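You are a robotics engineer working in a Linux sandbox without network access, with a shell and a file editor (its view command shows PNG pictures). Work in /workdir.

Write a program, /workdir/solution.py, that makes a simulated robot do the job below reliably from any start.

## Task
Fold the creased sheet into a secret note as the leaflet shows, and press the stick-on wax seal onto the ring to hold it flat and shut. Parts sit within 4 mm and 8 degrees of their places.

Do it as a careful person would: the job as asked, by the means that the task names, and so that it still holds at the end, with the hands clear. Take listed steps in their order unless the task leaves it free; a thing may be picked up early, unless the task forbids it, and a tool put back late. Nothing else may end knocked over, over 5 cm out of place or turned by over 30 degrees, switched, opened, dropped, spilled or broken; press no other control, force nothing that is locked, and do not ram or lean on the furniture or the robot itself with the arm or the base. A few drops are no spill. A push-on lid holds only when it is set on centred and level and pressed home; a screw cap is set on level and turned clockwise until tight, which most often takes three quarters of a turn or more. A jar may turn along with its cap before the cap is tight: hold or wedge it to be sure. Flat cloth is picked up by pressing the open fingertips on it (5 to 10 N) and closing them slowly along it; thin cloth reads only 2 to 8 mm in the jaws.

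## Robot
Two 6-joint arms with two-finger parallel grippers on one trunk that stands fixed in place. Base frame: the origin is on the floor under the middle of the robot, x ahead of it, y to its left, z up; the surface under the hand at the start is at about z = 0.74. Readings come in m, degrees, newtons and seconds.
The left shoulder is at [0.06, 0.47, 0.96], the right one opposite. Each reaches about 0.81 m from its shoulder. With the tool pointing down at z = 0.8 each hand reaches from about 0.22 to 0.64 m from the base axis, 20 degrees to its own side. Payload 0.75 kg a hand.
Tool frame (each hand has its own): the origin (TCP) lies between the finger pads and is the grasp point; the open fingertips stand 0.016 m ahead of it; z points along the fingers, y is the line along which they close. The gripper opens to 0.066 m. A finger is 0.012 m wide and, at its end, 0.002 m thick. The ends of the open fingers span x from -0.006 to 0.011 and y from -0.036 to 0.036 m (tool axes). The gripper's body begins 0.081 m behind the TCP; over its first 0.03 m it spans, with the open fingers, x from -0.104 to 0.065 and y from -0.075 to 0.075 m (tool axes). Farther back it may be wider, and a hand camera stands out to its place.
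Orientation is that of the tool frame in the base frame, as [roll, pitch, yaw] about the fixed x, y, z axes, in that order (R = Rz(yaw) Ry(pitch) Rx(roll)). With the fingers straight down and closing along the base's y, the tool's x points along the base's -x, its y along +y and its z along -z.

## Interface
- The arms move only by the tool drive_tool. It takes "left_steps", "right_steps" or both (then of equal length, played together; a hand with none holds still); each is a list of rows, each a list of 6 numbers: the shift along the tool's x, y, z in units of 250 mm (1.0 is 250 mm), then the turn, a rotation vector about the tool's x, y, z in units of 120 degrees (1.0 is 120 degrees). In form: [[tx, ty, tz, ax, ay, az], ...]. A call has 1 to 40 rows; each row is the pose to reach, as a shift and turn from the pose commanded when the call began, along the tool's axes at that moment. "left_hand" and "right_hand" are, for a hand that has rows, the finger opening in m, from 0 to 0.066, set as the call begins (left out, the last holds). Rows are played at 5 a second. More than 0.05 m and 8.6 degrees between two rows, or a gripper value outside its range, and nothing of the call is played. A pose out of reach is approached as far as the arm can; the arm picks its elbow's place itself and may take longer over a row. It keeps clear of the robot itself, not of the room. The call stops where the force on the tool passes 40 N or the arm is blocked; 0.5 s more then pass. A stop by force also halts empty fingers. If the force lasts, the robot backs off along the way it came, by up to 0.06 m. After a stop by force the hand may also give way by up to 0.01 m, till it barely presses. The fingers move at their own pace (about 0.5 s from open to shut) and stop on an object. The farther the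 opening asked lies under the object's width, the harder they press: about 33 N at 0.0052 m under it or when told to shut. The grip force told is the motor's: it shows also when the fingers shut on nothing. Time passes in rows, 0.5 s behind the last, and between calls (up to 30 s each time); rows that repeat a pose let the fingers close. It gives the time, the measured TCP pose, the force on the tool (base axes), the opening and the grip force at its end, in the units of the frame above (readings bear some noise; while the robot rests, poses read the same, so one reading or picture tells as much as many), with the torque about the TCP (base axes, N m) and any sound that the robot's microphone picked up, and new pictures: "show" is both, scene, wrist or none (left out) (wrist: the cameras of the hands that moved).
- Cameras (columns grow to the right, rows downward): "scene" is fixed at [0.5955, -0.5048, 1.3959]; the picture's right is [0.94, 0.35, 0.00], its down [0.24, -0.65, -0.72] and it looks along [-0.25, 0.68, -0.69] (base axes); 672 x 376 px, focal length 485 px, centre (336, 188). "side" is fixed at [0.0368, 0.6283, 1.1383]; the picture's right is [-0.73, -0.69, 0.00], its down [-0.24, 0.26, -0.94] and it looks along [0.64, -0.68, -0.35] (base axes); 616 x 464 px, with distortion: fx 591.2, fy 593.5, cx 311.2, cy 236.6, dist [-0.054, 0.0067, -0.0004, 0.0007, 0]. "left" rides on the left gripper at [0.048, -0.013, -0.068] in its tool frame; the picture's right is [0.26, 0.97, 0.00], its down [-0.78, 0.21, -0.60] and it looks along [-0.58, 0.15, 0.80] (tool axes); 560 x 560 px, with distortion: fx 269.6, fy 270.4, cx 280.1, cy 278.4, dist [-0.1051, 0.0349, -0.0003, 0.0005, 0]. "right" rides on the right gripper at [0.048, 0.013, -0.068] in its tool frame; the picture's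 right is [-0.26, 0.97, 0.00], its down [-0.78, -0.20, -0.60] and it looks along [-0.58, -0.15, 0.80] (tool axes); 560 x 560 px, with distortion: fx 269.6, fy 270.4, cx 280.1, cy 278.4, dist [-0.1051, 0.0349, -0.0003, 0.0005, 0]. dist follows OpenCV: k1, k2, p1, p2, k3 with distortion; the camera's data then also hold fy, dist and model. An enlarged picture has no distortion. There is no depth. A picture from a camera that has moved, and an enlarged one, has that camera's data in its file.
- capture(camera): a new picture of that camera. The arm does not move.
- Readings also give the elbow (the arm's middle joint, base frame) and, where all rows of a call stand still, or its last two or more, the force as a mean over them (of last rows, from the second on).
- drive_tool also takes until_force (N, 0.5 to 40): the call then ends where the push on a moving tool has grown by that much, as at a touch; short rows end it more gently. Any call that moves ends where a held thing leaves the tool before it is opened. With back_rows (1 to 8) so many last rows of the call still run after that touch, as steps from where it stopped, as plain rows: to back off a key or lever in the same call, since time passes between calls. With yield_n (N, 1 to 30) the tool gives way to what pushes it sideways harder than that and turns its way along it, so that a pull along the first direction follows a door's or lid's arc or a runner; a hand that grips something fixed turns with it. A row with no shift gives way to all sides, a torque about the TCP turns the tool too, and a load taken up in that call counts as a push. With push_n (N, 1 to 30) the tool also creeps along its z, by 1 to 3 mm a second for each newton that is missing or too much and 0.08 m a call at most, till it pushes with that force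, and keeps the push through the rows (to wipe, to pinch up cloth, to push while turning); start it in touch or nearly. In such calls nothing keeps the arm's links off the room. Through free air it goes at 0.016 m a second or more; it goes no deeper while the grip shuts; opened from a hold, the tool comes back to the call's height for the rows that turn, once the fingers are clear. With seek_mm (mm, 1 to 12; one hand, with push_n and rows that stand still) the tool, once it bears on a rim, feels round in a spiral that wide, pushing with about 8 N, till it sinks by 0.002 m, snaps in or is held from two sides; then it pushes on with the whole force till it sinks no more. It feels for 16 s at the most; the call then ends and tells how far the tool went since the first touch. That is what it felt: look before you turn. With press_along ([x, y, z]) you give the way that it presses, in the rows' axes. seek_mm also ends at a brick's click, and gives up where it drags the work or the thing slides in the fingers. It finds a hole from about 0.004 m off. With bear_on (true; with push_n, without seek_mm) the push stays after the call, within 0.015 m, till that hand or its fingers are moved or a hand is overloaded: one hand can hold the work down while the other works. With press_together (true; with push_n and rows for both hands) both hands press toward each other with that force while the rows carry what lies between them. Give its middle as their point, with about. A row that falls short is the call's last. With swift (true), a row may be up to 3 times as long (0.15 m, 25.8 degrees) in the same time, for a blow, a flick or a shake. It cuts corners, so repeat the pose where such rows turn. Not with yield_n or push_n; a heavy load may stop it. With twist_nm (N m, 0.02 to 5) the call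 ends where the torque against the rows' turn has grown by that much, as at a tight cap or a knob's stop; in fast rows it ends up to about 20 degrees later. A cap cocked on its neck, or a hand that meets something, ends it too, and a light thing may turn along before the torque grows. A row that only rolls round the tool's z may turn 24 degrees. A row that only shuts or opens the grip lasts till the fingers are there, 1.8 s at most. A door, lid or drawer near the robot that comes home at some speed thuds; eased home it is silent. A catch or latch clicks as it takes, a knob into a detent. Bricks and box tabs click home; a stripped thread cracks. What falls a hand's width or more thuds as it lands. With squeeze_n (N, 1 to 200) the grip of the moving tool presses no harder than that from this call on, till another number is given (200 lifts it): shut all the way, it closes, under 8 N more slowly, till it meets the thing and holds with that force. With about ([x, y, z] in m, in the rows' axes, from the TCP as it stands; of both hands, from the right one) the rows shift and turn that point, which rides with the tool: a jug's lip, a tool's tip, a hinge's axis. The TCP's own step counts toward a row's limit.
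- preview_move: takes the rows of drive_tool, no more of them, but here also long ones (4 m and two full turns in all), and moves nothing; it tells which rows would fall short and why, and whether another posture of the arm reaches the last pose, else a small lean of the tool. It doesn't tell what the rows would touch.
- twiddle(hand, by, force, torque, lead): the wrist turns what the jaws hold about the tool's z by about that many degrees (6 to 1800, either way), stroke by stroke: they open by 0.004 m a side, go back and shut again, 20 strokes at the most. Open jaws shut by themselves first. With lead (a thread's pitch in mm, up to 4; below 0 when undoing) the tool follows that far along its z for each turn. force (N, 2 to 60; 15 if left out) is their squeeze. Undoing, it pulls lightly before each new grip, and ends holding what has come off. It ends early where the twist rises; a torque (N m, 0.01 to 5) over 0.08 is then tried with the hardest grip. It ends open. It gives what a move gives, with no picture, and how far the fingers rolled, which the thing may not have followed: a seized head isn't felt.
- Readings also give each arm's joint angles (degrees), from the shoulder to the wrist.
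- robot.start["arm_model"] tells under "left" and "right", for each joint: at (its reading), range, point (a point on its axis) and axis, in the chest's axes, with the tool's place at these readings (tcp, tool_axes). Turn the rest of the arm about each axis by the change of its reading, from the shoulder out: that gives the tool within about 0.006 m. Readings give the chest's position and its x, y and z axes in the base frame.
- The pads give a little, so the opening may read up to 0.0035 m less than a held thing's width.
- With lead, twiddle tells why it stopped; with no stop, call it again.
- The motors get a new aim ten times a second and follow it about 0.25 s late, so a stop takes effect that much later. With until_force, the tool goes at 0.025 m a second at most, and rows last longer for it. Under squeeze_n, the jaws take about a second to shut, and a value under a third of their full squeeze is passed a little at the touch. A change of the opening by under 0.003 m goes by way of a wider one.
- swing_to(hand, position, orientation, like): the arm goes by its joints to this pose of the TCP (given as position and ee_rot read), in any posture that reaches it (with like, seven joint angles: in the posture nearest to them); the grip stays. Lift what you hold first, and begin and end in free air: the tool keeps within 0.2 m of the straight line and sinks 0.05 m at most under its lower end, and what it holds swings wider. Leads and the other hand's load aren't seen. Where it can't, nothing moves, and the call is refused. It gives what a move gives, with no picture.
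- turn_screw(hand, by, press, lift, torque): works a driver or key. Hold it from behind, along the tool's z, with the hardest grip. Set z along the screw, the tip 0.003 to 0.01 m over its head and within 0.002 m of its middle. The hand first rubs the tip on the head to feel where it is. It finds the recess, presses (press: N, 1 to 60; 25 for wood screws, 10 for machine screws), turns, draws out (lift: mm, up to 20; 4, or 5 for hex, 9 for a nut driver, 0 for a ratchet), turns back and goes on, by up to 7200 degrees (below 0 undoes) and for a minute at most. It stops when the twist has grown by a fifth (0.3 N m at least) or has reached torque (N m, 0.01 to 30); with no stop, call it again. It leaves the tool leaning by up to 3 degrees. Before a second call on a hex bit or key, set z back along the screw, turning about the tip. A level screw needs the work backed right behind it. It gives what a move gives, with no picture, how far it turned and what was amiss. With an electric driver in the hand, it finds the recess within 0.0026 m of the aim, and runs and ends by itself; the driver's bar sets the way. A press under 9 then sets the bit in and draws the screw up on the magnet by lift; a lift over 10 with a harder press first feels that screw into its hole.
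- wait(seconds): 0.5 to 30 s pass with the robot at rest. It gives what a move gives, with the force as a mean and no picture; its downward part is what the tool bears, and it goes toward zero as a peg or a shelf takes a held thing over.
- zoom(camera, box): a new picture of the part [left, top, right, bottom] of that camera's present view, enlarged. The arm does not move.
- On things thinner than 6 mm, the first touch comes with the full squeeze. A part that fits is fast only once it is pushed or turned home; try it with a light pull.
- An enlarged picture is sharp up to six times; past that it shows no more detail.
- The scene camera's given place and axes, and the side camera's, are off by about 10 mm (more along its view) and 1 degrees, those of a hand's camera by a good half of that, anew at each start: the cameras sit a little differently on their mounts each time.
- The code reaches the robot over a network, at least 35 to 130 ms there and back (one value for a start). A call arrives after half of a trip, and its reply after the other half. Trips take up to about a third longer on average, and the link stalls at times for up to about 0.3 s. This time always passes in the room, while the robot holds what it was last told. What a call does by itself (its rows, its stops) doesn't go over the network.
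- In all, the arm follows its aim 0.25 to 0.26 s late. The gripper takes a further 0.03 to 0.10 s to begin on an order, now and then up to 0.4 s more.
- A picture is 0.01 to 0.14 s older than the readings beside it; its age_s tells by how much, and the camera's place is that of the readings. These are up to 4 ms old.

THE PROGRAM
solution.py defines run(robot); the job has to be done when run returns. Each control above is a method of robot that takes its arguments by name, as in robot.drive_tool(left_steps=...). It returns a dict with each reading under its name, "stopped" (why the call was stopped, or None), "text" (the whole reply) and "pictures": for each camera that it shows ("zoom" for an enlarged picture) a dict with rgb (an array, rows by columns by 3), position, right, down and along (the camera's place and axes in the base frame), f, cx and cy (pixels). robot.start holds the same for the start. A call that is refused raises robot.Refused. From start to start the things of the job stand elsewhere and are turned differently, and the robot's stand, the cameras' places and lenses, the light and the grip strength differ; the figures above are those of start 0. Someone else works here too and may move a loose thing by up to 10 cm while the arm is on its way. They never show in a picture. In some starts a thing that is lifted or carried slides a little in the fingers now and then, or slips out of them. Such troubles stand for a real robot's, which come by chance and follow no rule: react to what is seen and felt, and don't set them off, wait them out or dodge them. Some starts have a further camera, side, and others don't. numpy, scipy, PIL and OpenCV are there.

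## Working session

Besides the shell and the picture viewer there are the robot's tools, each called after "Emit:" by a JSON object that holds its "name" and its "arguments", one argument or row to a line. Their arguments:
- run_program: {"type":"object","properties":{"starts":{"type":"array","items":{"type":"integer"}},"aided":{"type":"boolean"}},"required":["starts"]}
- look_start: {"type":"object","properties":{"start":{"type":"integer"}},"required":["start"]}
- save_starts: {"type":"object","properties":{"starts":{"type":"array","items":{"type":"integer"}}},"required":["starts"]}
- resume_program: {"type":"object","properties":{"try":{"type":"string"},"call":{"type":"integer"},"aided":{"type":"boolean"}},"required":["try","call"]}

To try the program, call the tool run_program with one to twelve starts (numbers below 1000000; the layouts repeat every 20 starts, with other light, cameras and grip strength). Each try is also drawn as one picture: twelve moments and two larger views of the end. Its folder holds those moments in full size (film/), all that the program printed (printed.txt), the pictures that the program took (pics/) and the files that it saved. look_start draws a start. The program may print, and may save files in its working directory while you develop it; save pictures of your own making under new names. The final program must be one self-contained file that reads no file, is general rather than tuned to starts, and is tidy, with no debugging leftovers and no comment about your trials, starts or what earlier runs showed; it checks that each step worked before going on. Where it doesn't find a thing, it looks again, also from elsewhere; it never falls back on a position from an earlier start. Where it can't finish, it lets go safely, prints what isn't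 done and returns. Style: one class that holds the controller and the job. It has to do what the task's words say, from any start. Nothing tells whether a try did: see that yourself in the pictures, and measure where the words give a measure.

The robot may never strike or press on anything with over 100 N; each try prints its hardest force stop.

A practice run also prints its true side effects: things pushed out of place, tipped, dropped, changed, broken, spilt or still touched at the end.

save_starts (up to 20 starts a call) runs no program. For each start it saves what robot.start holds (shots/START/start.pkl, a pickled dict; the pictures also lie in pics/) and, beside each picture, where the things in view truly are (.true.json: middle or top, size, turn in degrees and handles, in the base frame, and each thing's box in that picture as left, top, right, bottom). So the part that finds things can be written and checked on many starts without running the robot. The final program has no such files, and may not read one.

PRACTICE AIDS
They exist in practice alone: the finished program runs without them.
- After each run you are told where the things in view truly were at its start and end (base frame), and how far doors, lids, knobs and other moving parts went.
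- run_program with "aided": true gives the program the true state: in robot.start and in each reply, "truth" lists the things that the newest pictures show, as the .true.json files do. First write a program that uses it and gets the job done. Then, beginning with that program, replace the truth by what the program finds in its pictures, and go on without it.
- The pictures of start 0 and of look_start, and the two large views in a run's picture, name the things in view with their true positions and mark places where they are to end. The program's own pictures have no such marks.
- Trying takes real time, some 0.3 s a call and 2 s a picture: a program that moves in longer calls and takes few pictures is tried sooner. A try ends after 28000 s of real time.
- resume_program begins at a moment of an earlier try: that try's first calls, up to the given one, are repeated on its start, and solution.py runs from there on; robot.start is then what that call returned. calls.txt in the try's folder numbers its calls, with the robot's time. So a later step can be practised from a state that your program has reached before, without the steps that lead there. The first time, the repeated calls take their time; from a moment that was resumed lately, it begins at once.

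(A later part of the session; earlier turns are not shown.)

```bash
cd /workdir; cat p3.py
```

```text
    # ---- sight ----

    def shoot(self, hand):
        picture = dict(self.robot.capture(camera=hand)["pictures"][hand], hand=hand)
        picture["image"] = picture["rgb"].astype("f4")
        picture["joints"] = self.joints(hand, camera_pose(picture) @ np.linalg.inv(self.mount[hand]))
        return picture

    def view(self, picture):
        """The transform from the room into the frame of the picture's camera."""
        hand = picture["hand"]
        return np.linalg.inv(self.true_camera(hand, picture["joints"], self.errors[hand]))

    def place(self):
        return self.lay["now"][:3].copy()

    def angles(self):
        return self.lay["now"][3:].copy()

    def sheet(self):
        return on_table(self.place())

    def expect(self, place=None, angles=None, shift=0.004, bend=1.5 * DEG):
        """Begin a new lay of the sheet, as it may have been moved or bent: its place (x, y, turn) and fold angles."""
        values = np.r_[self.place() if place is None else place, self.angles() if angles is None else angles]
        if self.lays and not any(sighting["lay"] == len(self.lays) - 1 for sighting in self.sightings):
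            self.lays.pop()
        self.lay = {"now": values, "prior": values.copy(), "spread": np.r_[shift, shift, shift * 8, bend * np.ones(4)]}
        self.lays.append(self.lay)
        self.adjust(1)

    def sighting_miss(self, sighting, x):
        camera = self.true_camera(sighting["hand"], sighting["joints"], x[:18])
        offset = unnudge(sighting["view"] @ np.linalg.inv(on_table(x[18:21])) @ camera)
        return sighting["rows"] @ np.r_[offset, x[21:] - sighting["angles"]] + sighting["rest"]

    def unknowns(self, sighting):
        """The indices and values of the arm's errors and the sheet's lay that bear on a sighting."""
        hand, lay = sighting["hand"], sighting["lay"]
        return (np.r_[18 * HANDS.index(hand) + np.arange(18), 36 + 7 * lay + np.arange(7)],
                np.r_[self.errors[hand], self.lays[lay]["now"]])

    def adjust(self, rounds=2):
        """Fit the arms' errors and every lay of the sheet to all pictures so far."""
        parts = [self.errors[hand] for hand in HANDS] + [lay["now"] for lay in self.lays]
        prior = np.concatenate([np.zeros(36)] + [lay["prior"] for lay in self.lays])
        spread = np.concatenate([ARM_SPREAD] * 2 + [lay["spread"] for lay in self.lays])
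        for _ in range(rounds):
            x, terms = np.concatenate(parts), []
            for hand, fits in self.finger_fits.items():
                if fits:
                    at, rows, rest = min(fits, key=lambda fit: sum(np.linalg.norm(fit[0] - other[0]) for other in fits))
                    terms.append((18 * HANDS.index(hand) + np.arange(12, 18), rows @ (self.errors[hand][12:] - at) + rest, rows, 1))
            for sighting in self.sightings:
                indices, values = self.unknowns(sighting)
                fresh = "slope" not in sighting
                if fresh or np.abs(values - sighting["at"]).max() > 0.002:
                    sighting["at"], sighting["slope"] = values, slopes(lambda v: self.sighting_miss(sighting, v), values)[1]
                miss = self.sighting_miss(sighting, values)
                terms.append((indices, miss, sighting["slope"], 1 if fresh else 1 / (1 + miss @ miss / 40)))
            information, pull = np.diag(spread ** -2.0), (x - prior) / spread ** 2
            for indices, miss, slope, weight in terms:
                information[np.ix_(indices, indices)] += weight * slope.T @ slope
                pull[indices] += weight * slope.T @ miss
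            x -= np.linalg.solve(information, pull)
            for part, values in zip(parts, np.split(x, np.cumsum([len(part) for part in parts]))):
                part[:] = values
        self.covariance = np.linalg.inv(information)

    def surprise(self, sighting):
        """How badly a sighting fits the present estimate, in squared standard deviations."""
        indices, values = self.unknowns(sighting)
        miss, slope = slopes(lambda x: self.sighting_miss(sighting, x), values)
        return miss @ np.linalg.solve(np.eye(len(miss)) + slope @ self.covariance[np.ix_(indices, indices)] @ slope.T, miss)

    def fit_fingers(self, picture):
        """Find the camera's mount from the outline of the open fingers."""
        hand, image = picture["hand"], picture["image"].max(2)
        lines = finger_lines(WIDE)
        spans = [np.linspace(0.25, 0.8, 8), np.linspace(0.08, 1, 24), np.linspace(0.08, 1, 24)] * 2
        points = np.vstack([a + t[:, None] * (b - a) for (a, b), t in zip(lines, spans)])
        ways = np.vstack([[b - a] * len(t) for (a, b), t in zip(lines, spans)])
        inside = np.sign(points[:, 1:2]) * [0, WIDE / 2 + 0.003, 0]

        def edges(errors):
            view = np.linalg.inv(self.mount[hand] @ nudge(errors))
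            pixels, outward = normals(picture, apply(view, points), ways @ view[:3, :3].T)
            return pixels, outward * np.sign(((pixels - project(picture, apply(view, inside))) * outward).sum(1))[:, None]

        shifts = np.mgrid[-15:15.1:1.5, -15:15.1:1.5, -30:30.1:3].reshape(3, -1).T * 1e-3
        outward = edges(np.zeros(6))[1]
        pixels = project(picture, apply(np.linalg.inv(self.mount[hand]), points) - shifts[:, None])
        dark = cv2.GaussianBlur((image < 72).astype("f4"), (0, 0), 2)
        score = (sample(dark, pixels - 4 * outward) - sample(dark, pixels + 4 * outward)).mean(1)
        guess = np.r_[shifts[score.argmax()], 0, 0, 0]
        for reach in (10, 6, 3, 2):
            pixels, outward = edges(guess)
            found, good = find_steps(image, pixels, outward, reach, finger_to_room)
            guess, miss, slope = refine(lambda x: ((edges(x)[0] - found) * outward).sum(1)[good],
                                        guess, ARM_SPREAD[12:], reach / 3)
        if (np.abs(miss) < 0.7).sum() >= 70:
            self.finger_fits[hand].append((guess, *condense(slope, miss, reach / 3, PICTURE_SPREAD / 2)))

    def search_sheet(self, picture, angles, reach, turn_reach):
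        """The sheet's place, near the expected one, that best explains the paper and table in a picture."""
        image, view = picture["image"], self.view(picture)
        paper = cv2.GaussianBlur(is_paper(image).astype("f4") - is_table(image), (0, 0), 2)
        outline = np.vstack(panels(angles))
        hull = outline[cv2.convexHull(outline[:, :2].astype("f4"), returnPoints=False)[:, 0]]
        closed = np.vstack([hull, hull[:1]])
        run = np.r_[0, np.linalg.norm(np.diff(closed, axis=0), axis=1).cumsum()]
        rim = np.array([np.interp((np.arange(40) + 0.5) / 40 * run[-1], run, column) for column in closed.T]).T
        outward = unit(np.cross(np.roll(rim, -1, 0) - np.roll(rim, 1, 0), UP))
        place = self.place()
        for span, turn_span, step in ((reach, turn_reach, 0.012), (0.012, 6 * DEG, 0.004)):
            probes = np.vstack([rim - outward * step, rim + outward * step])
            shifts = np.array([(x, y, 0) for x, y in product(np.arange(-span, span + 1e-9, step), repeat=2)])
            best = []
            for spin in np.arange(-turn_span, turn_span + 1e-9, step * 8):
                points = apply(view @ on_table(place + UP * spin), probes) + (shifts @ view[:3, :3].T)[:, None]
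                seen = sample(paper, project(picture, points))
                score = (seen[:, :40] - seen[:, 40:]).mean(1)
                best.append((score.max(), place + shifts[score.argmax()] + UP * spin))
            place = max(best, key=lambda entry: entry[0])[1]
        return place

    def fit_sheet(self, picture, place, angles):
        """Fit the camera's pose and the fold angles to the sheet's outline; counts its points that match and that don't."""
        image, view = picture["image"], self.view(picture) @ on_table(place)
        spread, guess = np.r_[[0.015] * 3, [3 * DEG] * 3, np.sqrt(np.diag(self.covariance)[-4:]) + DEG], np.zeros(10)

        def shapes(x):
            moved = np.linalg.inv(nudge(x[:6])) @ view
            return [apply(moved, shape) for shape in panels(angles + x[6:])]

        def residuals(x):
            return ((project(picture, EDGE_POINTS[good] @ np.vstack(shapes(x))) - found[good]) * outward[good]).sum(1)

        for reach in (14, 8, 4, 3):
            outlines = shapes(guess)
            points, ways = EDGE_POINTS @ np.vstack(outlines), EDGE_WAYS @ np.vstack(outlines)
            pixels, outward = normals(picture, points, ways)
            beside = np.array([0.0015, 0.018])[:, None, None] * unit(np.cross(points, ways))
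            side = covered(outlines, unit(points) + beside).any(0) * 1 - covered(outlines, unit(points) - beside).any(0)
            outward = outward * side[:, None]
            found, good = find_steps(image, pixels, outward, reach, paper_to_table)
            shown = (side != 0) & (points[:, 2] > 0.03) & (np.abs(pixels - np.array(image.shape[1::-1]) / 2) < 270).all(1)
            good &= shown
            inner, outer = sample(image, pixels - 4 * outward), sample(image, pixels + 4 * outward)
            bare = shown & is_table(inner)
            if good.sum() < 25:
                return {"view": view, "angles": angles, "matched": 0, "missed": bare.sum()}
            guess, miss, _ = refine(residuals, guess, spread, reach / 5)
        view, angles = np.linalg.inv(nudge(guess[:6])) @ view, angles + guess[6:]
        miss, slope = slopes(residuals, np.zeros(10))
        rows, rest = condense(slope / np.hypot(0.6, miss)[:, None], miss, 0.6, np.r_[PICTURE_SPREAD, 0.1 * DEG + np.abs(angles) / 200])
        matched = np.zeros(len(good), bool)
        matched[good] = np.abs(miss) < 1
        beyond = shown & (inner.min(1) > 90) & (np.abs(outer / (inner + 1) - 1).max(1) < 0.12)
        return {"hand": picture["hand"], "joints": picture["joints"], "view": view, "angles": angles, "rows": rows,
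                "rest": rest, "place": place_of(np.linalg.inv(self.view(picture)) @ view), "matched": matched.sum(),
                "missed": (~matched & (bare | good | beyond)).sum()}

    def discord(self, picture, fit):
        """The number of pixels that show table where a fit has the sheet, or paper where it has the table."""
        if "rays" not in picture:
            rows, columns = np.indices(picture["image"].shape[:2])[:, ::2, ::2]
            picture["rays"], image = rays(picture, np.dstack([columns, rows])), picture["image"][rows, columns]
            camera = np.linalg.inv(self.view(picture))
            ways = picture["rays"] @ camera[:3, :3].T
            ground = camera[:3, 3] + ways * (TABLE - camera[2, 3]) / np.minimum(ways[..., 2:], -0.01)
            inside = np.all([ways[..., 2] < -0.2, ground[..., 0] > self.near, ground[..., 1] < self.left, self.clearance(ground) > 0], 0)
            picture["table"], picture["paper"] = is_table(image), is_paper(image) & inside
        sheet = covered([apply(fit["view"], shape) for shape in panels(fit["angles"])], picture["rays"])
        return 4 * np.where(sheet, picture["table"], picture["paper"]).sum()

    def try_lays(self, pictures, reach=0, turn_reach=0):
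        """Fits of the sheet to all the pictures, with their scores, the best first; a doubted fold may have any angle."""
        guesses, trials = [self.angles()], []
        if self.doubted is not None:
            guesses += [np.where(np.arange(4) == self.doubted, angle * DEG, guesses[0]) for angle in range(15, 176, 16)]
        for angles in guesses:
            place = self.search_sheet(pictures[-1], angles, reach, turn_reach) if reach else self.place()
            for flip in (0, np.pi) if turn_reach > 1 else (0,):
                fits = [self.fit_sheet(picture, place + UP * flip, angles) for picture in pictures]
                cost = sum(fit["missed"] + self.discord(picture, fit) / 20 for picture, fit in zip(pictures, fits))
                cost += np.ptp([fit["angles"] for fit in fits], axis=0).max() / (2 * DEG) + 3 * bool(trials)
                trials.append((cost, flip, fits))
        return sorted(trials, key=lambda trial: trial[0])

    def recognise(self, pictures):
        """Sightings of the sheet that agree in all the pictures, searched ever farther off."""
        searches = ((0, 0), (0.048, 18 * DEG), (0.144, 48 * DEG), (0.204, np.pi / 2))
        for search in searches if self.sightings else searches[-1:]:
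            (cost, flip, fits), *rivals = self.try_lays(pictures, *search)
            clear = all(rival > cost + 10 for rival, other, _ in rivals if other != flip)
            if clear and all(fit["matched"] > max(50, 4 * fit["missed"]) for fit in fits):
                return fits
        return []

    def take_in(self, picture, sighting):
        """Add a sighting to the estimate; True if it shows that the sheet has been moved."""
        sighting["lay"] = len(self.lays) - 1
        moved = not self.sightings or self.surprise(sighting) > 60
        if moved:
            self.expect(sighting["place"], sighting["angles"], 0.05, 3 * DEG)
            sighting["lay"] = len(self.lays) - 1
        self.sightings.append(sighting)
        self.adjust(3)
        self.chart(picture)
        return moved

    def chart(self, picture):
        """Note where the table is bare, and from that its near and left edges and the leaflet's foot (x and slant)."""
        points = apply(self.view(picture), CHART)
        pixels = project(picture, points)
        colour = sample(picture["image"], pixels)
        outlines = [apply(self.view(picture) @ self.sheet(), shape * (1.07, 1.12, 1)) for shape in panels(self.angles())]
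        shown = (unit(points)[..., 2] > 0.6) & ~covered(outlines, points)
        bare = is_table(colour)
        self.free += 0.5 * (shown & (bare | (colour.max(-1) > 90))) * (2 * bare - 1 - self.free)
        table, xs, ys = self.free > 0.1, CHART[0, :, 0], CHART[:, 0, 1]
        self.near, self.left = xs[np.argmax(table.sum(0) >= 5)], ys[::-1][np.argmax(table.sum(1)[::-1] >= 12)]
        rows = np.flatnonzero(ys < 0.145)
        gain = np.select([table, self.free < -0.1], [1, -3], 0.05).cumsum(1)
        lines = np.array(list(product(xs[xs > 0.47], np.arange(-0.36, 0.361, 0.02))))
        columns = np.searchsorted(xs[:-1], lines[:, :1] + lines[:, 1:] * ys[rows])
        self.far = lines[gain[rows, columns].sum(1).argmax()] - (0.004, 0)

    def viewpoint(self, hand, centre, heading, lean, back, distance=0.15):
        """A pose within reach whose camera looks at a point; the azimuths count from the shoulder's."""
        home = azimuth(self.shoulder(hand) - centre)
        rotation = attitude(home + SIDE[hand] * heading * DEG, lean * DEG, home + SIDE[hand] * back * DEG)
        target = pose(rotation, centre - rotation @ [0.02, 0, distance])
        target[2, 3] = max(target[2, 3], TABLE + 0.12)
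        while np.linalg.norm(apply(target, (0, 0, -WRIST_BEHIND)) - self.shoulder(hand)) > 0.55:
            target[:3, 3] += 0.005 * bearing(home)
        return target

    def locate(self):
        """Find the sheet with the left hand's camera, from other viewpoints too if need be; a doubted fold takes two views."""
        self.park("right")
        side = np.clip(wrap(self.place()[2] + np.pi / 2 - azimuth(self.shoulder("left") - self.sheet()[:3, 3])) / DEG, -60, 10)
        views = [(None, side, 46, side, 0.16), (None, 30, 10, 30, 0.2), (WORK_AREA_MIDDLE, 15, 0, 0, 0.25),
                 ((0.36, 0.03), 60, 0, 0, 0.25), ((0.38, 0.24), -30, 0, 0, 0.25), ((0.46, 0.1), -100, 0, 0, 0.25)]
        count, pictures = 1 if self.doubted is None else 2, []
        for centre, *view in views[2 - count if self.sightings else 2:]:
            self.travel("left", self.viewpoint("left", np.r_[centre or self.place()[:2], TABLE], *view))
            pictures = [*pictures, self.shoot("left")][-count:]
            if not self.finger_fits["left"]:
                self.fit_fingers(pictures[-1])
                self.adjust()
            sightings = self.recognise(pictures) if len(pictures) == count else []
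            for picture, sighting in zip(pictures, sightings):
                self.take_in(picture, sighting)
            if sightings:
                self.doubted = None
                return
        raise RuntimeError("the sheet was not found")

    def calibrate(self, hand):
        """Look at the sheet from several postures, to learn where this arm truly goes."""
        self.park(OTHER[hand])
        views, seen = [(110, 25, 50), (50, 0, 0), (20, 35, -45), (-40, 20, -50), (-110, 30, -30), (-20, 15, 40)], 0
        for view in views * 3:
            self.travel(hand, self.viewpoint(hand, self.sheet()[:3, 3], *view))
            picture = self.shoot(hand)
            if len(self.finger_fits[hand]) < 5:
                self.fit_fingers(picture)
                self.adjust(1)
            for sighting in self.recognise([picture]):
                seen += not self.take_in(picture, sighting)
            if seen == len(views):
                break
        if seen < 4:
            raise RuntimeError(f"the {hand} camera does not see the sheet")
        self.calibrated.add(hand)

    def confirm(self, hand):
        """Just before a touch, see that the sheet still lies where it was; gives the picture."""
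        picture, planned = self.shoot(hand), self.place()
        sighting = self.fit_sheet(picture, planned, self.angles())
        if sighting["matched"] > max(40, 5 * sighting["missed"]):
            self.take_in(picture, sighting)
        moved = self.place() - planned
        if sighting["missed"] > max(20, sighting["matched"] / 2) or np.hypot(*moved[:2]) + 0.1 * abs(wrap(moved[2])) > 0.015:
            raise RuntimeError("the sheet has been moved")
        return picture

    def see_star(self, picture, height):
        """The seal's star as if it lay level at a height: its middle, the bearing of a point, its size against the true one."""
        red, green, blue = picture["image"].transpose(2, 0, 1)
        yellow = ((green > 1.5 * blue + 10) & (red > 0.9 * green) & (green > 0.62 * red)).astype("u1")
        wax = (red > 1.7 * green + 5) & (red > 1.6 * blue)
        masks, view, stars = np.dstack([yellow, wax]).astype("f4"), self.view(picture), []
        camera = np.linalg.inv(view)
        grid = np.add.outer(*np.arange(-0.022, 0.0221, 0.0004) * [[1], [1j]])
        for size, pixel in list(zip(*cv2.connectedComponentsWithStats(yellow)[2:]))[1:]:
            way = camera[:3, :3] @ rays(picture, pixel)
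            if size[4] < 30 or way[2] > -0.3:
                continue
            middle = camera[:3, 3] + way * (height - camera[2, 3]) / way[2]
            star, rim = sample(masks, project(picture, apply(view, middle + np.dstack([grid.real, grid.imag, 0 * grid.real])))).T
            star, rim = star.T + 1e-9, rim.T
            centre, scale = (star * grid).sum() / star.sum(), np.sqrt(star.sum() * 0.0004 ** 2 / STAR_AREA)
            spokes = grid - centre
            points = (star * spokes ** 5 / (abs(spokes) ** 3 + 1e-12)).sum() / (star * abs(spokes) ** 2).sum()
            if 0.6 < scale < 1.25 and abs(points) > 0.3 and rim[abs(abs(spokes) - 0.017 * scale) < 0.002].mean() > 0.8:
                stars.append((abs(points), middle + (centre.real, centre.imag, 0), np.angle(points) / 5, scale))
        return max(stars, key=lambda star: star[0])[1:] if stars else None

    def see_seal(self, picture):
        """Note the frame of the seal's underside, on its holder or lower down; False if the picture doesn't show it."""
        star, camera = self.see_star(picture, HOLDER_TOP + SEAL_THICKNESS), np.linalg.inv(self.view(picture))[:3, 3]
        on_holder = star is not None and camera[2] - (camera[2] - star[0][2]) / star[2] > TABLE + 0.028
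        if not on_holder:
            star = self.see_star(picture, TABLE + SEAL_THICKNESS + 0.001)
            if star is None:
                return False
        backs = star[1] + np.arange(5) * 72 * DEG
        if on_holder:
            probes = np.array([(x, y, -SEAL_THICKNESS) for x in (0.03, 0.04, 0.05, 0.06) for y in np.linspace(-0.03, 0.03, 7)]
                              + [(0.075, y, -SEAL_THICKNESS) for y in np.linspace(-0.03, 0.03, 14)])
            colours = [sample(picture["image"], project(picture, apply(self.view(picture) @ pose(turn(UP * back), star[0]), probes)))
                       for back in backs]
            bare = is_table(np.array(colours))
            back = backs[np.argmax(bare[:, 28:].mean(1) - 2 * bare[:, :28].mean(1))]
            self.holder = star[0] + HOLDER_BEHIND * bearing(back)
        else:
            back = backs[np.argmax(np.cos(backs - (0 if self.seal is None else azimuth(self.seal[:3, 1]))))]
        self.seal = pose(turn(UP * (back - np.pi / 2)), star[0] - UP * SEAL_THICKNESS)
        return True

    def find_seal(self):
        """Look for the seal with the right hand's camera: where it was last, then over the table."""
        spots = [(0.41, -0.15), (0.34, -0.03), (0.3, -0.22), (0.5, -0.2), (0.47, -0.04), (0.38, -0.3)]
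        for spot in spots if self.seal is None else [self.seal[:2, 3], *spots]:
            self.travel("right", self.viewpoint("right", np.r_[spot, TABLE], -50, 0, 0, 0.19))
            if self.see_seal(self.shoot("right")):
                return
        raise RuntimeError("the seal was not found")

    def see_ring(self, picture):
        """The middle of the ring that is printed on the closed note, in the sheet's frame, or None."""
        ways, offsets = bearing(np.arange(60) * 6 * DEG), np.arange(-0.009, 0.009, 0.0003)
        centre, view = RING, self.view(picture) @ self.sheet()
        for _ in range(2):
            points = centre + (RING_RADIUS + offsets)[:, None] * ways[:, None]
            red = sample(picture["image"][..., 0], project(picture, apply(view, points)))
            paper = np.minimum(red[:, :-12], red[:, 12:])
            dip = (paper - red[:, 6:-6]) / (paper + 20)
            good, found = dip.max(1) > 0.15, offsets[6 + dip.argmax(1)]
            if good.sum() < 25:
                return None
            shift, miss, _ = refine(lambda x: (ways[:, :2] @ x[:2] + x[2] - found)[good], np.zeros(3), (0.01, 0.01, 0.001), 0.001, 6)
            centre = centre + (*shift[:2], 0)
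        return centre if (np.abs(miss) < 0.001).sum() >= 22 else None
```

```bash
cd /workdir; cat p4.py; cat dev.py
```

```text
    # ---- planning ----

    def clearance(self, points):
        """How far points are from the leaflet, the robot's trunk, the things at the table's side and the seal's holder."""
        x, y, z = np.moveaxis(points, -1, 0)
        distances = [(self.far[0] + self.far[1] * y + LEAFLET_SLOPE * (z - TABLE) - x) * 0.9,
                     outside(np.minimum(x - TRUNK_FRONT, y - WORK_AREA_RIGHT), z - TRUNK_TOP)]
        if self.holder is not None:
            distances.append(outside(np.hypot(x - self.holder[0], y - self.holder[1]) - HOLDER_RADIUS, z - self.holder[2]))
        return np.minimum.reduce(distances)

    def room(self, hand, tools, opening):
        """The least room that a hand has through series of poses, from the things around it and its joints' limits."""
        joints, (centres, radii) = self.rough_joints(hand, tools), hand_balls(tools, opening)
        slack = np.minimum(joints - SAFE_JOINTS[0], SAFE_JOINTS[1] - joints).min((-1, -2))
        flips = (np.abs(np.diff(joints, axis=-2)) > 2).any((-1, -2))
        return np.minimum(0.1 * slack, (self.clearance(centres) - radii).min((-1, -2))) - flips

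    def sheet_room(self, places, angles):
        """How much room the sheet has at places, from the things around it and from the table's edge."""
        frames = on_table(places)
        rim, feet = (points @ np.swapaxes(frames[..., :3, :3], -1, -2) + frames[..., None, :3, 3]
                     for points in (EDGE_POINTS[::3] @ np.vstack(panels(angles)), panels(angles)[-1]))
        inside = np.minimum(feet[..., 0] - self.near, self.left - feet[..., 1])
        return np.minimum(self.clearance(rim).min(-1) + 0.004, inside.min(-1) + 0.02)

    def plan(self, step, places):
        """For each place of the sheet, the room there is for a step; for the first, the best hold and moves."""
        worker, holds = WORKER[step], hold_options(step)
        angles = np.where(np.arange(4) < step, np.maximum(self.angles(), HELD_ANGLES), self.angles())
        phases = seal_options() if step == SEAL else (lift_options(step, angles), press_options(step, angles))
        sheets = on_table(places)[:, None, None]
        margins = np.minimum(self.room(OTHER[worker], sheets @ holds, 0), self.sheet_room(places, angles)[:, None])
        moves = []
        for options, opening in zip(phases, (WIDE, 0)):
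            gaps = np.array([hand_gap(options, opening, hold, 0) for hold in holds[:, 1]])
            rooms = np.array([self.room(worker, sheet @ options, opening) for sheet in sheets])
            merits = np.minimum(np.minimum(rooms[:, None], gaps), AMPLE) - np.linspace(0, 0.004, len(options))
            margins = np.minimum(margins, merits.max(-1))
            moves.append(options[merits[0].argmax(-1)])
        best = np.argmax(margins[0] - np.linspace(0, 0.002, len(holds)))
        return margins.max(-1), (holds[best], *(move[best] for move in moves))

    def best_place(self, step, leeway):
        """Where the sheet should lie for a step, its hem toward the left; None if it may stay."""
        here, choices = self.place(), []
        askew = abs(wrap(here[2]))
        spins = [(0, 0.004)] if step < SEAL and askew > 4 * DEG else []
        if step > FLAP or askew < 12 * DEG:
            margin = self.plan(step, [here])[0][0] + leeway
            if margin > ENOUGH:
                return None
            choices, spins = [(margin, None)], [(here[2], 0.002)] + spins
        for spin, cost in spins:
            places = stations(spin)
            margins = self.plan(step, places)[0]
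            best = np.argmax(margins - 0.02 * np.linalg.norm((places - here)[:, :2], axis=1))
            choices.append((min(margins[best], ENOUGH + 0.002) - cost, places[best]))
        return max(choices, key=lambda choice: choice[0])[1]

    def free_room(self, hand, tools, opening):
        """The room of a hand that moves the sheet on its own."""
        gap = hand_gap(tools, opening, parked(OTHER[hand]), WIDE)
        return np.minimum(self.room(hand, tools, opening), gap) - self.loaded(hand)

    def plan_carry(self, hand, fold, poses, start, goal):
        """The ways on which a pinched sheet can go from a place toward a goal and be let go, each with its least room."""
        way, least = [start], self.free_room(hand, on_table(start) @ poses[:4], WIDE)
        angles = np.maximum(self.angles(), CARRIED_ANGLES * (np.arange(4) == fold))
        for ideal in np.linspace(start, goal, int(abs(goal[2] - start[2]) / (12 * DEG)) + 2)[1:]:
            if least < 0:
                return
            places = np.vstack([ideal, way[-1] * (1, 1, 0) + UP * ideal[2], stations(ideal[2])[::4]])
            tools = on_table(places)[:, None] @ poses[2:]
            tools[:, 0] = on_table(way[-1]) @ poses[3]
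            passing = np.minimum(self.free_room(hand, tools[:, :2], WIDE), np.minimum(self.sheet_room(places, angles), AMPLE))
            ending = np.minimum(self.free_room(hand, tools, WIDE), passing)
            detour = sum(np.linalg.norm((places - other)[:, :2], axis=1) for other in (ideal, ideal, way[-1]))
            best = np.argmax(passing + np.clip(ending, -ENOUGH, ENOUGH) / 2 - 0.04 * detour)
            way, least = way + [places[best]], min(least, passing[best])
            yield way, min(least, ending[best])

    def plan_turn(self, goal, leeway):
        """The best pinch to turn the sheet toward a goal, from where it lies or from a better place: hand, fold, poses, way."""
        here, plans = self.place(), []
        spin, places = wrap(goal[2] - here[2]), np.vstack([here, stations(here[2])])
        distances, fitting = np.linalg.norm(places - here, axis=1), np.minimum(self.sheet_room(places, self.angles()), AMPLE)
        for rank, ((fold, poses), hand) in enumerate(product(pinch_options(self.angles()), HANDS)):
            margins = np.minimum(self.free_room(hand, on_table(places)[:, None] @ poses[:4], WIDE), fitting)
            better = np.argmax(margins - 0.03 * distances)
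            for start, whole in product({0, better * (distances[better] > 0.012)}, (spin, spin - np.sign(spin) * 2 * np.pi)):
                ways = self.plan_carry(hand, fold, poses, places[start], np.r_[goal[:2], here[2] + whole])
                for way, least in ways if abs(whole) < 3.9 else ():
                    left = abs(wrap(goal[2] - way[-1][2]))
                    cost = 0.004 * (left + (left > DEG)) + (0.003 + leeway) * (start > 0) + 3e-5 * rank
                    if least > 0 and left < max(abs(spin) - 25 * DEG, DEG):
                        plans.append((min(least, 0.012) - cost, hand, fold, poses, way))
        if not plans:
            raise RuntimeError("there is no room to turn the sheet")
        return max(plans, key=lambda plan: plan[0])[1:]

    # ---- moving the sheet ----

    def approach(self, hand, poses, opening):
        """Go to the first of some poses in the sheet's frame, look once more, and give them in the room's frame."""
        self.travel(hand, self.sheet() @ poses[0], opening)
        self.confirm(hand)
        return self.sheet() @ poses

    def drag(self, goal):
        """Slide the sheet toward a place under one shut fingertip."""
        sheet, shift = self.sheet(), np.r_[(goal - self.place())[:2], 0]
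        shift *= min(1, 0.12 / np.linalg.norm(shift))
        options = []
        for x, lean, hand, heading in product((0, -0.04, 0.04), (10, 20, 32), HANDS, (0, -60, 60)):
            home = azimuth(self.shoulder(hand) - sheet[:3, 3])
            contact = touch(apply(sheet, (x, 0.005, 0)), attitude(home + heading * DEG, lean * DEG, home))
            poses = np.array([lifted(contact, 0.05), contact, shifted(contact, 1.08 * shift)])
            options.append((min(self.free_room(hand, poses, 0), ENOUGH) - 1e-4 * len(options), hand, poses))
        _, hand, poses = max(options, key=lambda option: option[0])
        self.park(OTHER[hand])
        _, contact, end = self.approach(hand, np.linalg.inv(sheet) @ poses, 0)
        self.bear(hand, contact, DRAG_FORCE)
        self.glide(hand, [end], 0.004, DRAG_FORCE)
        self.rise(hand, 0.03)
        self.expect(self.place() + shift, shift=0.01)

    def turn_sheet(self, goal, leeway):
        """Pinch the sheet by hem or flap and carry it round toward a place; or first drag it to where that can be done."""
        hand, fold, poses, way = self.plan_turn(goal, leeway)
        if np.any(way[0] != self.place()):
            return self.drag(way[0])
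        self.park(OTHER[hand])
        _, start, grasp, carry = self.approach(hand, poses[:4], WIDE)
        self.glide(hand, [start])
        self.settle(hand, start)
        self.glide(hand, [grasp], 0.005)
        self.doubted, end = fold, on_table(way[-1]) @ poses
        try:
            self.grip(hand, 0)
            self.glide(hand, [carry], 0.006)
            self.glide(hand, [*on_table(way[1:]) @ poses[3], end[4]])
        finally:
            self.opening[hand] = WIDE
        self.grip(hand, WIDE)
        self.glide(hand, end[5:])
        self.expect(way[-1], np.maximum(self.angles(), PINCHED_ANGLES * (np.arange(4) == fold)), 0.02, 5 * DEG)

    def bring(self, step):
        """Move the sheet till there is room for a step, and hold it down there; gives the working hand's moves."""
        for count in range(8):
            goal = self.best_place(step, 0.001 * count)
            if goal is None:
                break
            self.turn_sheet(goal, 0.001 * count) if abs(wrap(goal[2] - self.place()[2])) > DEG else self.drag(goal)
            self.locate()
        margins, (hold, *moves) = self.plan(step, [self.place()])
        if margins[0] < -0.005:
            raise RuntimeError("there is no room for both hands")
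        self.park(WORKER[step])
        self.bear(OTHER[WORKER[step]], self.approach(OTHER[WORKER[step]], hold, 0)[1], HOLD_FORCE)
        self.expect(shift=0.002, bend=5 * DEG)
        return moves

    # ---- the job ----

    def prepare(self):
        """Learn the arms' errors, and where the seal's holder stands."""
        for hand in HANDS:
            if hand not in self.calibrated:
                self.calibrate(hand)
        self.park("left")
        self.find_seal()
        return True

    def fold(self, step):
        """Lead a panel over its crease and press the crease, unless it is folded already; True in that case."""
        if self.angles()[step] > FOLDED_ANGLES[step]:
            return True
        hand, (lift, press) = WORKER[step], self.bring(step)
        if self.angles()[step] < 65 * DEG:
            lift = self.approach(hand, lift, WIDE)
            self.doubted = step
            self.glide(hand, [lift[1]])
            self.settle(hand, lift[1])
            self.glide(hand, lift[2:9], 0.006)
            self.glide(hand, lift[[7, 6, 5, 9]], 0.012)
        self.doubted, press = step, self.sheet() @ press
        self.travel(hand, press[0], 0)
        self.glide(hand, press[1:7], 0.008)
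        for spot in (press[7], press[7:9].mean(0), press[8]):
            self.bear(hand, spot, PRESS_FORCE, 8)
            self.glide(hand, [lifted(spot, 0.007)])
        self.glide(hand, [press[9]], 0.012)
        self.expect(angles=np.where(np.arange(4) == step, PRESSED_ANGLES, self.angles()), bend=4 * DEG)
        self.park(hand)
        return False

    def pick_seal(self):
        """Take the seal by its rim, looking at it again on the way down."""
        grasps = np.array([seal_grasp(lean * DEG) for lean in (0, 12, 24)])
        joints = self.rough_joints("right", lifted(self.seal, 0.09) @ grasps)
        self.grasp = grasps[np.argmax(np.minimum(joints[:, 2], SAFE_JOINTS[0, 2]))]
        self.travel("right", lifted(self.seal @ self.grasp, 0.09), SEAL_OPENING)
        for height in (0.035, 0.012, 0.01):
            if not self.see_seal(self.shoot("right")):
                raise RuntimeError("the seal has been moved")
            self.glide("right", [lifted(self.seal @ self.grasp, height)])
        self.settle("right", lifted(self.seal @ self.grasp, 0.01))
        self.glide("right", [self.seal @ self.grasp], 0.004)
        self.settle("right", self.seal @ self.grasp, 0.0008)
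        self.grip("right", 0)
        self.glide("right", [lifted(self.seal @ self.grasp, 0.018)], 0.004)
        if not self.loaded("right"):
            raise RuntimeError("the seal is not in the hand")

    def set_seal(self):
        """Carry the seal low to the ring, see how it sits in the fingers, and stick it on."""
        def setting():
            return self.sheet() @ shifted(self.grasp, self.ring)

        height = (self.true_pose("right") - setting())[2, 3]
        if height > 0.1:
            self.travel("right", lifted(setting(), 0.06), 0)
        else:
            self.glide("right", [lifted(setting(), max(height, 0.03))])
        for height in (0.03, 0.008):
            self.glide("right", [lifted(setting(), height)], 0.008)
            picture, tool = self.confirm("right"), self.true_pose("right")
            held = tool @ np.linalg.inv(self.grasp)
            star = self.see_star(picture, held[2, 3] + SEAL_THICKNESS)
            if star is None or not self.loaded("right"):
                raise RuntimeError("the seal is not in the hand")
            held = pose(turn(UP * wrap(5 * (star[1] - azimuth(held[:3, 1]))) / 5) @ held[:3, :3], (*star[0][:2], held[2, 3]))
            self.grasp = np.linalg.inv(held) @ tool
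        self.bear("right", setting(), HOLD_FORCE, 3)
        self.grip("right", SEAL_OPENING)
        self.seal = setting() @ np.linalg.inv(self.grasp)
        self.rise("right", 0.03)

    def seal_miss(self):
        return np.linalg.norm((self.seal[:3, 3] - apply(self.sheet(), self.ring))[:2])

    def look_at_ring(self, height):
        self.travel("right", self.viewpoint("right", apply(self.sheet(), RING), -20, 15, 0, height))
        return self.confirm("right")

    def seal_note(self):
        """Hold the hem down, stick the seal on the ring and press it, unless that is done already; True in that case."""
        if self.ring is not None and not self.loaded("right") and self.angles()[HEM] > 175 * DEG:
            self.park("left")
            if self.see_seal(self.look_at_ring(0.12)) and self.seal_miss() < 0.004:
                return True
            self.park("right")
        _, presses = self.bring(SEAL)
        self.doubted = HEM
        self.expect(angles=np.full(4, 179 * DEG), shift=0.002)
        for height in (0.12, 0.15, 0.1):
            if self.ring is None:
                self.ring = self.see_ring(self.look_at_ring(height))
        if self.ring is None:
            raise RuntimeError("the ring was not found")
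        if not self.loaded("right"):
            self.find_seal()
            if self.seal_miss() > 0.004:
                self.pick_seal()
        if self.loaded("right"):
            self.set_seal()
        presses = shifted(self.sheet(), np.r_[(self.seal[:3, 3] - apply(self.sheet(), RING))[:2], 0]) @ presses
        self.glide("right", [presses[0]])
        self.grip("right", 0)
        for spot in presses[1:]:
            self.bear("right", spot, SEAL_FORCE, 8)
            self.glide("right", [lifted(spot, 0.007)])
        self.park("right")
        return False

    def stand_back(self):
        for hand in sorted(HANDS, key=lambda hand: self.aim.get(hand) is not None):
            self.park(hand)

    def persist(self, action, *arguments):
        """Act and look again till the action finds its work done; after trouble, both hands first stand back."""
        trouble = None
        for attempt in range(8):
            try:
                if trouble or not self.sightings:
                    self.stand_back()
                if attempt or not self.sightings:
                    self.locate()
                trouble = None
                if action(*arguments):
                    return
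            except (RuntimeError, self.robot.Refused) as error:
                trouble = error
        raise RuntimeError(trouble or "it does not stay in place")

    def leave(self):
        """Put the seal back if it is still in the hand, and clear both hands."""
        self.stand_back()
        if self.loaded("right"):
            self.travel("right", lifted(self.seal @ self.grasp, 0.03), 0)
            self.bear("right", self.seal @ self.grasp, 2)
            self.grip("right", SEAL_OPENING)
            self.park("right")

    def run(self):
        step = FLAP
        try:
            self.persist(self.prepare)
            for step in STEPS:
                self.persist(self.seal_note) if step == SEAL else self.persist(self.fold, step)
        except RuntimeError as trouble:
            print(f"Not done: {', '.join(STEP_NAMES[step:])} ({trouble}).")
        try:
            self.leave()
        except (RuntimeError, self.robot.Refused) as trouble:
            print(f"The hands may not be clear ({trouble}).")


def run(robot):
    NoteFolder(robot).run()


# ======== dev ========
import pickle,time,builtins,traceback
np.set_printoptions(precision=1,suppress=True,linewidth=170)
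_log=open('log.txt','w')
def print(*a): builtins.print(*a,file=_log,flush=True)
NAMES=('front flap','left corner','right corner','hem')
def logged(name,show=lambda s,a,r:'',state=False):
    def method(s,*a,**k):
        try: r=getattr(NoteFolder,name)(s,*a,**k)
        except Exception as e:
            if not getattr(e,'told',0): print('!! t%.0f'%s.reading['t'],name,repr(e)[:200],s.tr(),[l for l in s.reading.get('text','').split('\n') if 'reach' in l or 'stop' in l]); e.told=1
            raise
        text=show(s,a,r)
        if text is not None: print('t%.0f'%s.reading['t'],name,text,s.tr() if state else '')
        return r
    return method
def mm(p): return np.array(p)*[1e3,1e3,1/DEG]
class Dev(NoteFolder):
    def __init__(s,robot,real=None):
        if real is None: return NoteFolder.__init__(s,robot)
        class R: start=robot
        NoteFolder.__init__(s,R); s.robot=real; s.reading=real.start
    def truth(s): return {t['name']:t for t in (s.reading.get('truth') or [])}
    def tr(s):
        T=s.truth(); o='| T '+' '.join('%.0f'%abs(T['creased sheet '+n]['now']) if 'creased sheet '+n in T else '-' for n in NAMES)
        t=T.get('creased sheet')
        if t: o+=' (%.0f %.0f %.0f)'%(t['centre'][0]*1e3,t['centre'][1]*1e3,t['yaw'])
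        return o
    def ts(s):
        t=s.truth().get('stick-on wax seal'); return '| TS %s %s %s'%(t['centre'],t['yaw'],t['tilt']) if t else ''
    def est(s): return 'E %s %s'%((s.angles()/DEG).round(),mm(s.place()).round())
    def cnt(s): return '%d/%d'%(s.lastfit['matched'],s.lastfit['missed'])
    def fit_sheet(s,*a):
        s.lastfit=NoteFolder.fit_sheet(s,*a); return s.lastfit
    def recognise(s,*a):
        if len(a[0])>1 or not s.sightings: s.rec=[{k:v for k,v in p.items() if k!='image'} for p in a[0]]; s.save('rec_%.0f'%s.reading['t']); del s.rec
        r=NoteFolder.recognise(s,*a)
        if r: s.lastfit=r[-1]
        if len(r)>1: print('  views',[('%d/%d'%(g['matched'],g['missed']),(g['angles']/DEG).round().tolist()) for g in r])
        elif r: pass
        else: print('  not recognised',s.cnt())
        return r
    def take_in(s,p,g):
        g['lay']=len(s.lays)-1; x=s.surprise(g) if s.sightings else 0
        s.sur=x; r=NoteFolder.take_in(s,p,g)
        if r and x: print('  new lay, surprise %.0f'%x,s.cnt(),s.est(),s.tr())
        return r
    def locate(s):
        logged('locate',lambda s,a,r:s.cnt()+' '+s.est(),True)(s)
    def confirm(s,h):
        a=s.true_pose(h)[:3,3]-s.sheet()[:3,3]; s.sur=-1
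        try: return logged('confirm',lambda s,a,r:None)(s,h)
        finally: print('  confirm',h,s.cnt(),'sur %.0f'%s.sur,'d',(s.true_pose(h)[:3,3]-s.sheet()[:3,3]-a)*1e3)
    calibrate=logged('calibrate',lambda s,a,r:'%s n%d fingers %d far %s near/left %s %s'%(a[0],len(s.sightings),len(s.finger_fits[a[0]]),np.array(s.far)*1e3,np.array([s.near,s.left])*1e3,s.est()),True)
    find_seal=logged('find_seal',lambda s,a,r:'%s z%.0f holder %s %s'%(mm(place_of(s.seal)),s.seal[2,3]*1e3,s.holder is not None and s.holder[:2]*1e3,s.ts()))
    drag=logged('drag',lambda s,a,r:mm(a[0]),True)
    turn_sheet=logged('turn_sheet',lambda s,a,r:'%s -> %s fold %s'%(mm(a[0]),mm(s.place()),s.doubted),True)
    plan_turn=logged('plan_turn',lambda s,a,r:'%s fold %d skew %.0f %s -> %s'%(r[0],r[1],r[2][2][0,2]*60,mm(r[3][0]),mm(r[3][-1])))
    bring=logged('bring',lambda s,a,r:'%d margin %.1f'%(a[0],1e3*s.plan(a[0],[s.place()])[0][0]),True)
    pick_seal=logged('pick_seal',lambda s,a,r:'%s w %.4f %s'%(mm(place_of(s.seal)),s.reading['right_gripper_width'],s.ts()))
    set_seal=logged('set_seal',lambda s,a,r:'ring %s grasp %s %s'%(s.ring*1e3,mm(place_of(s.grasp)),s.ts()),True)
    for _n in ('travel','settle','bear','glide','park','prepare'): locals()[_n]=logged(_n,lambda s,a,r:None)
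    def fold(s,step):
        if s.angles()[step]<=FOLDED_ANGLES[step]: s.mark('f%d'%step)
        return logged('fold',lambda s,a,r:None if r else a[0],True)(s,step)
    def seal_note(s):
        s.mark('seal'); return logged('seal_note',lambda s,a,r:'%s miss %.1f %s'%(r,s.seal_miss()*1e3,s.ts()),True)(s)
    def save(s,name): pickle.dump({k:v for k,v in s.__dict__.items() if k not in('robot','reading')},open(name+'.pkl','wb'))
    def load(s,path): s.__dict__.update(pickle.load(open(path,'rb')))
    def mark(s,name):
        name+='_%.0f'%s.reading['t']; s.save(name); builtins.print('MARK',name,s.reading['t'],file=open('marks.txt','a'))
def snap(f,*cams):
    for c in cams: f.robot.capture(camera=c)
def resume(robot,start,path):
    f=Dev(pickle.load(open(f'/workdir/shots/{start}/start.pkl','rb')),robot); f.load('/workdir/runs/'+path); print('resumed',f.est(),f.tr()); return f
def run(robot):
    t=time.time()
    try: f=Dev(robot); f.run(); print('END t%.0f'%f.reading['t'],f.tr(),f.ts(),'real %.0f'%(time.time()-t))
    except Exception: print(traceback.format_exc()[-900:]); raise
```

```bash
cd /workdir; cat off.py sm.sh lg.sh mk.sh psim.py; ls runs | tail -30
```

```text
import pickle,json,glob,time,sys
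import numpy as np
exec(open('/workdir/core.py').read())
np.set_printoptions(precision=1,suppress=True,linewidth=170)
def things(s):
    out={}
    for p in sorted(glob.glob(f'/workdir/shots/{s}/pics/*.true.json')):
        for t in json.load(open(p))['things']:
            if t['name']=='grooved post' and 'grooved post' in out and out['grooved post']['centre'][0]<t['centre'][0]: continue
            out[t['name']]=t
    return out
def make(s):
    class R: start=pickle.load(open(f'/workdir/shots/{s}/start.pkl','rb'))
    f=NoteFolder(R); T=things(s); L=T.get('leaflet',{'yaw':0,'centre':[0.70,0.1]}); yaw=(L['yaw']+45)%90-45
    c=np.array(L['centre'][:2])-0.0965*bearing(yaw*DEG)[:2]; sl=-np.tan(yaw*DEG)
    f.far=(c[0]-sl*c[1],sl); f.near=T['grooved post']['centre'][0]-0.115; f.left=0.3 if s!=5 else 0.42
    if 'seal holder' in T: f.holder=np.r_[T['seal holder']['centre'][:2],0.789]
    S=T['creased sheet']; f.expect(np.r_[S['centre'][:2],S['yaw']*DEG],FRESH_ANGLES,0.05)
    return f
def loadrec(s,path):
    f=make(s%20); f.__dict__.update(pickle.load(open(path,'rb')))
    if np.ndim(f.near): f.near=make(s%20).near
    for p in getattr(f,'rec',()): p['image']=p['rgb'].astype('f4')
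    return f
from PIL import Image
def loadpic(f,path):
    hand='left' if 'left' in path.split('/')[-1] else 'right'
    p=dict(json.load(open(path+'.json')),hand=hand); p['rgb']=np.array(Image.open(path+'.png').convert('RGB')); p['image']=p['rgb'].astype('f4')
    tool=camera_pose(p)@np.linalg.inv(f.mount[hand]); L=f.links[hand]
    p['joints']=f.invert(hand,tool,wrap(L['zeros']+L['signs']*posture(f.shoulder(hand),tool)))
    return p
def grid(ims,cols,w=450,out='pics/m.png'):
    ims=[cv2.resize(np.clip(i,0,255).astype('u1'),(w,int(w*i.shape[0]/i.shape[1])),interpolation=cv2.INTER_AREA) for i in ims]
    while len(ims)%cols: ims.append(ims[0]*0)
    Image.fromarray(np.vstack([np.hstack(ims[i:i+cols]) for i in range(0,len(ims),cols)])).save(out)
def overlay(f,p,g,col=(255,0,0),im=None):
    im=p['rgb'].copy() if im is None else im
    for sh in panels(g['angles']):
        q=np.vstack([np.linspace(a,b,8) for a,b in zip(sh,np.roll(sh,-1,0))])
        cv2.polylines(im,[project(p,apply(g['view'],q)).round().astype('i4')],True,col,1)
    return im
#!/bin/bash
# short summary of the latest run (or run $1)
n=${1:-$(ls -d runs/* | tail -1 | cut -c6-8)}; for d in runs/${n}_*; do echo "== $d"; grep -v "  confirm\|views\| locate\|calibrate\|find_seal\|bring" $d/log.txt | cut -c1-${2:-150}; done
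#!/bin/bash
n=$(ls -d runs/* | tail -1 | cut -c6-8); for d in runs/${n}_*; do echo "== $d"; cat $d/log.txt | tail -${1:-100} | cut -c1-${2:-190}; done
#!/bin/bash
# marks -> call numbers of the latest run
n=$(ls -d runs/* | tail -1 | cut -c6-8); for d in runs/${n}_*; do grep MARK $d/marks.txt | while read a b t; do echo -n "$d $b: "; awk -v t=$t '$2<=t+0.051{n=$1} END{print n}' $d/calls.txt; done; done
exec(open('off.py').read())
LEFTS={0:.38,7:.37,16:.27,17:.32,12:.32,5:.42}
FARS={7:(.716,-.03),9:(.70,0),19:(.66,0)}
def mm(p): return '(%.0f %.0f %.0f)'%tuple(np.array(p)*[1e3,1e3,1/DEG])
class Sim(NoteFolder):
    def approach(s,hand,poses,opening):
        s.log.append('%s%.0f'%(hand[0],1e3*s.room(hand,s.sheet()@poses,opening))); return s.sheet()@poses
    def nop(s,*a,**k): pass
    bear=glide=settle=grip=rise=park=travel=confirm=nop
    def locate(s): s.log.append(mm(s.place())); s.doubted=None
    def loaded(s,h): return False
    def drag(s,g): s.log.append('drag'); NoteFolder.drag(s,g)
    def adjust(s,n=0): pass
    def plan_turn(s,*a):
        r=NoteFolder.plan_turn(s,*a); s.log.append("[%s%s %.0f]"%(r[0][0],"F..H"[r[1]],r[2][2][0,2]*100)); return r
def sim(s,rng=None):
    f=make(s); f.__class__=Sim; f.log=[]; f.left=LEFTS.get(s,.3); f.far=FARS.get(s,(f.far[0]-.006,f.far[1])); f.near=max(f.near,.172)
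    if rng is not None:
        for k in range(50):
            p=f.place()+np.r_[rng.uniform(-.07,.07,2),rng.uniform(-.6,.6)]
            if f.sheet_room(p,FRESH_ANGLES)>0.004: f.expect(p); break
    f.log.append(mm(f.place())); t=time.time()
    try:
        for step in STEPS:
            f.bring(step); f.log.pop(); f.log.append('S%d:%.0f'%(step,f.plan(step,[f.place()])[0][0]*1e3))
            if step<4: f.expect(angles=np.where(np.arange(4)==step,PRESSED_ANGLES,f.angles()))
    except RuntimeError as e: f.log.append('!! %s'%e)
    print(s,' '.join(f.log),'%.0fs'%(time.time()-t),flush=True); return f
if __name__=='__main__':
    for s in (list(map(int,sys.argv[1:])) or range(20)): sim(s%20,np.random.default_rng(s) if s>=20 else None)
026_start9
027_start9
028_start9
029_start9
030_start9
031_start9
032_start12
032_start9
033_start12
034_start20
034_start27
034_start36
034_start37
035_start27
036_start7
037_start40
037_start41
037_start42
037_start43
037_start44
037_start45
037_start46
037_start47
037_start48
037_start55
037_start56
037_start57
038_start41
039_start47
040_start47
```

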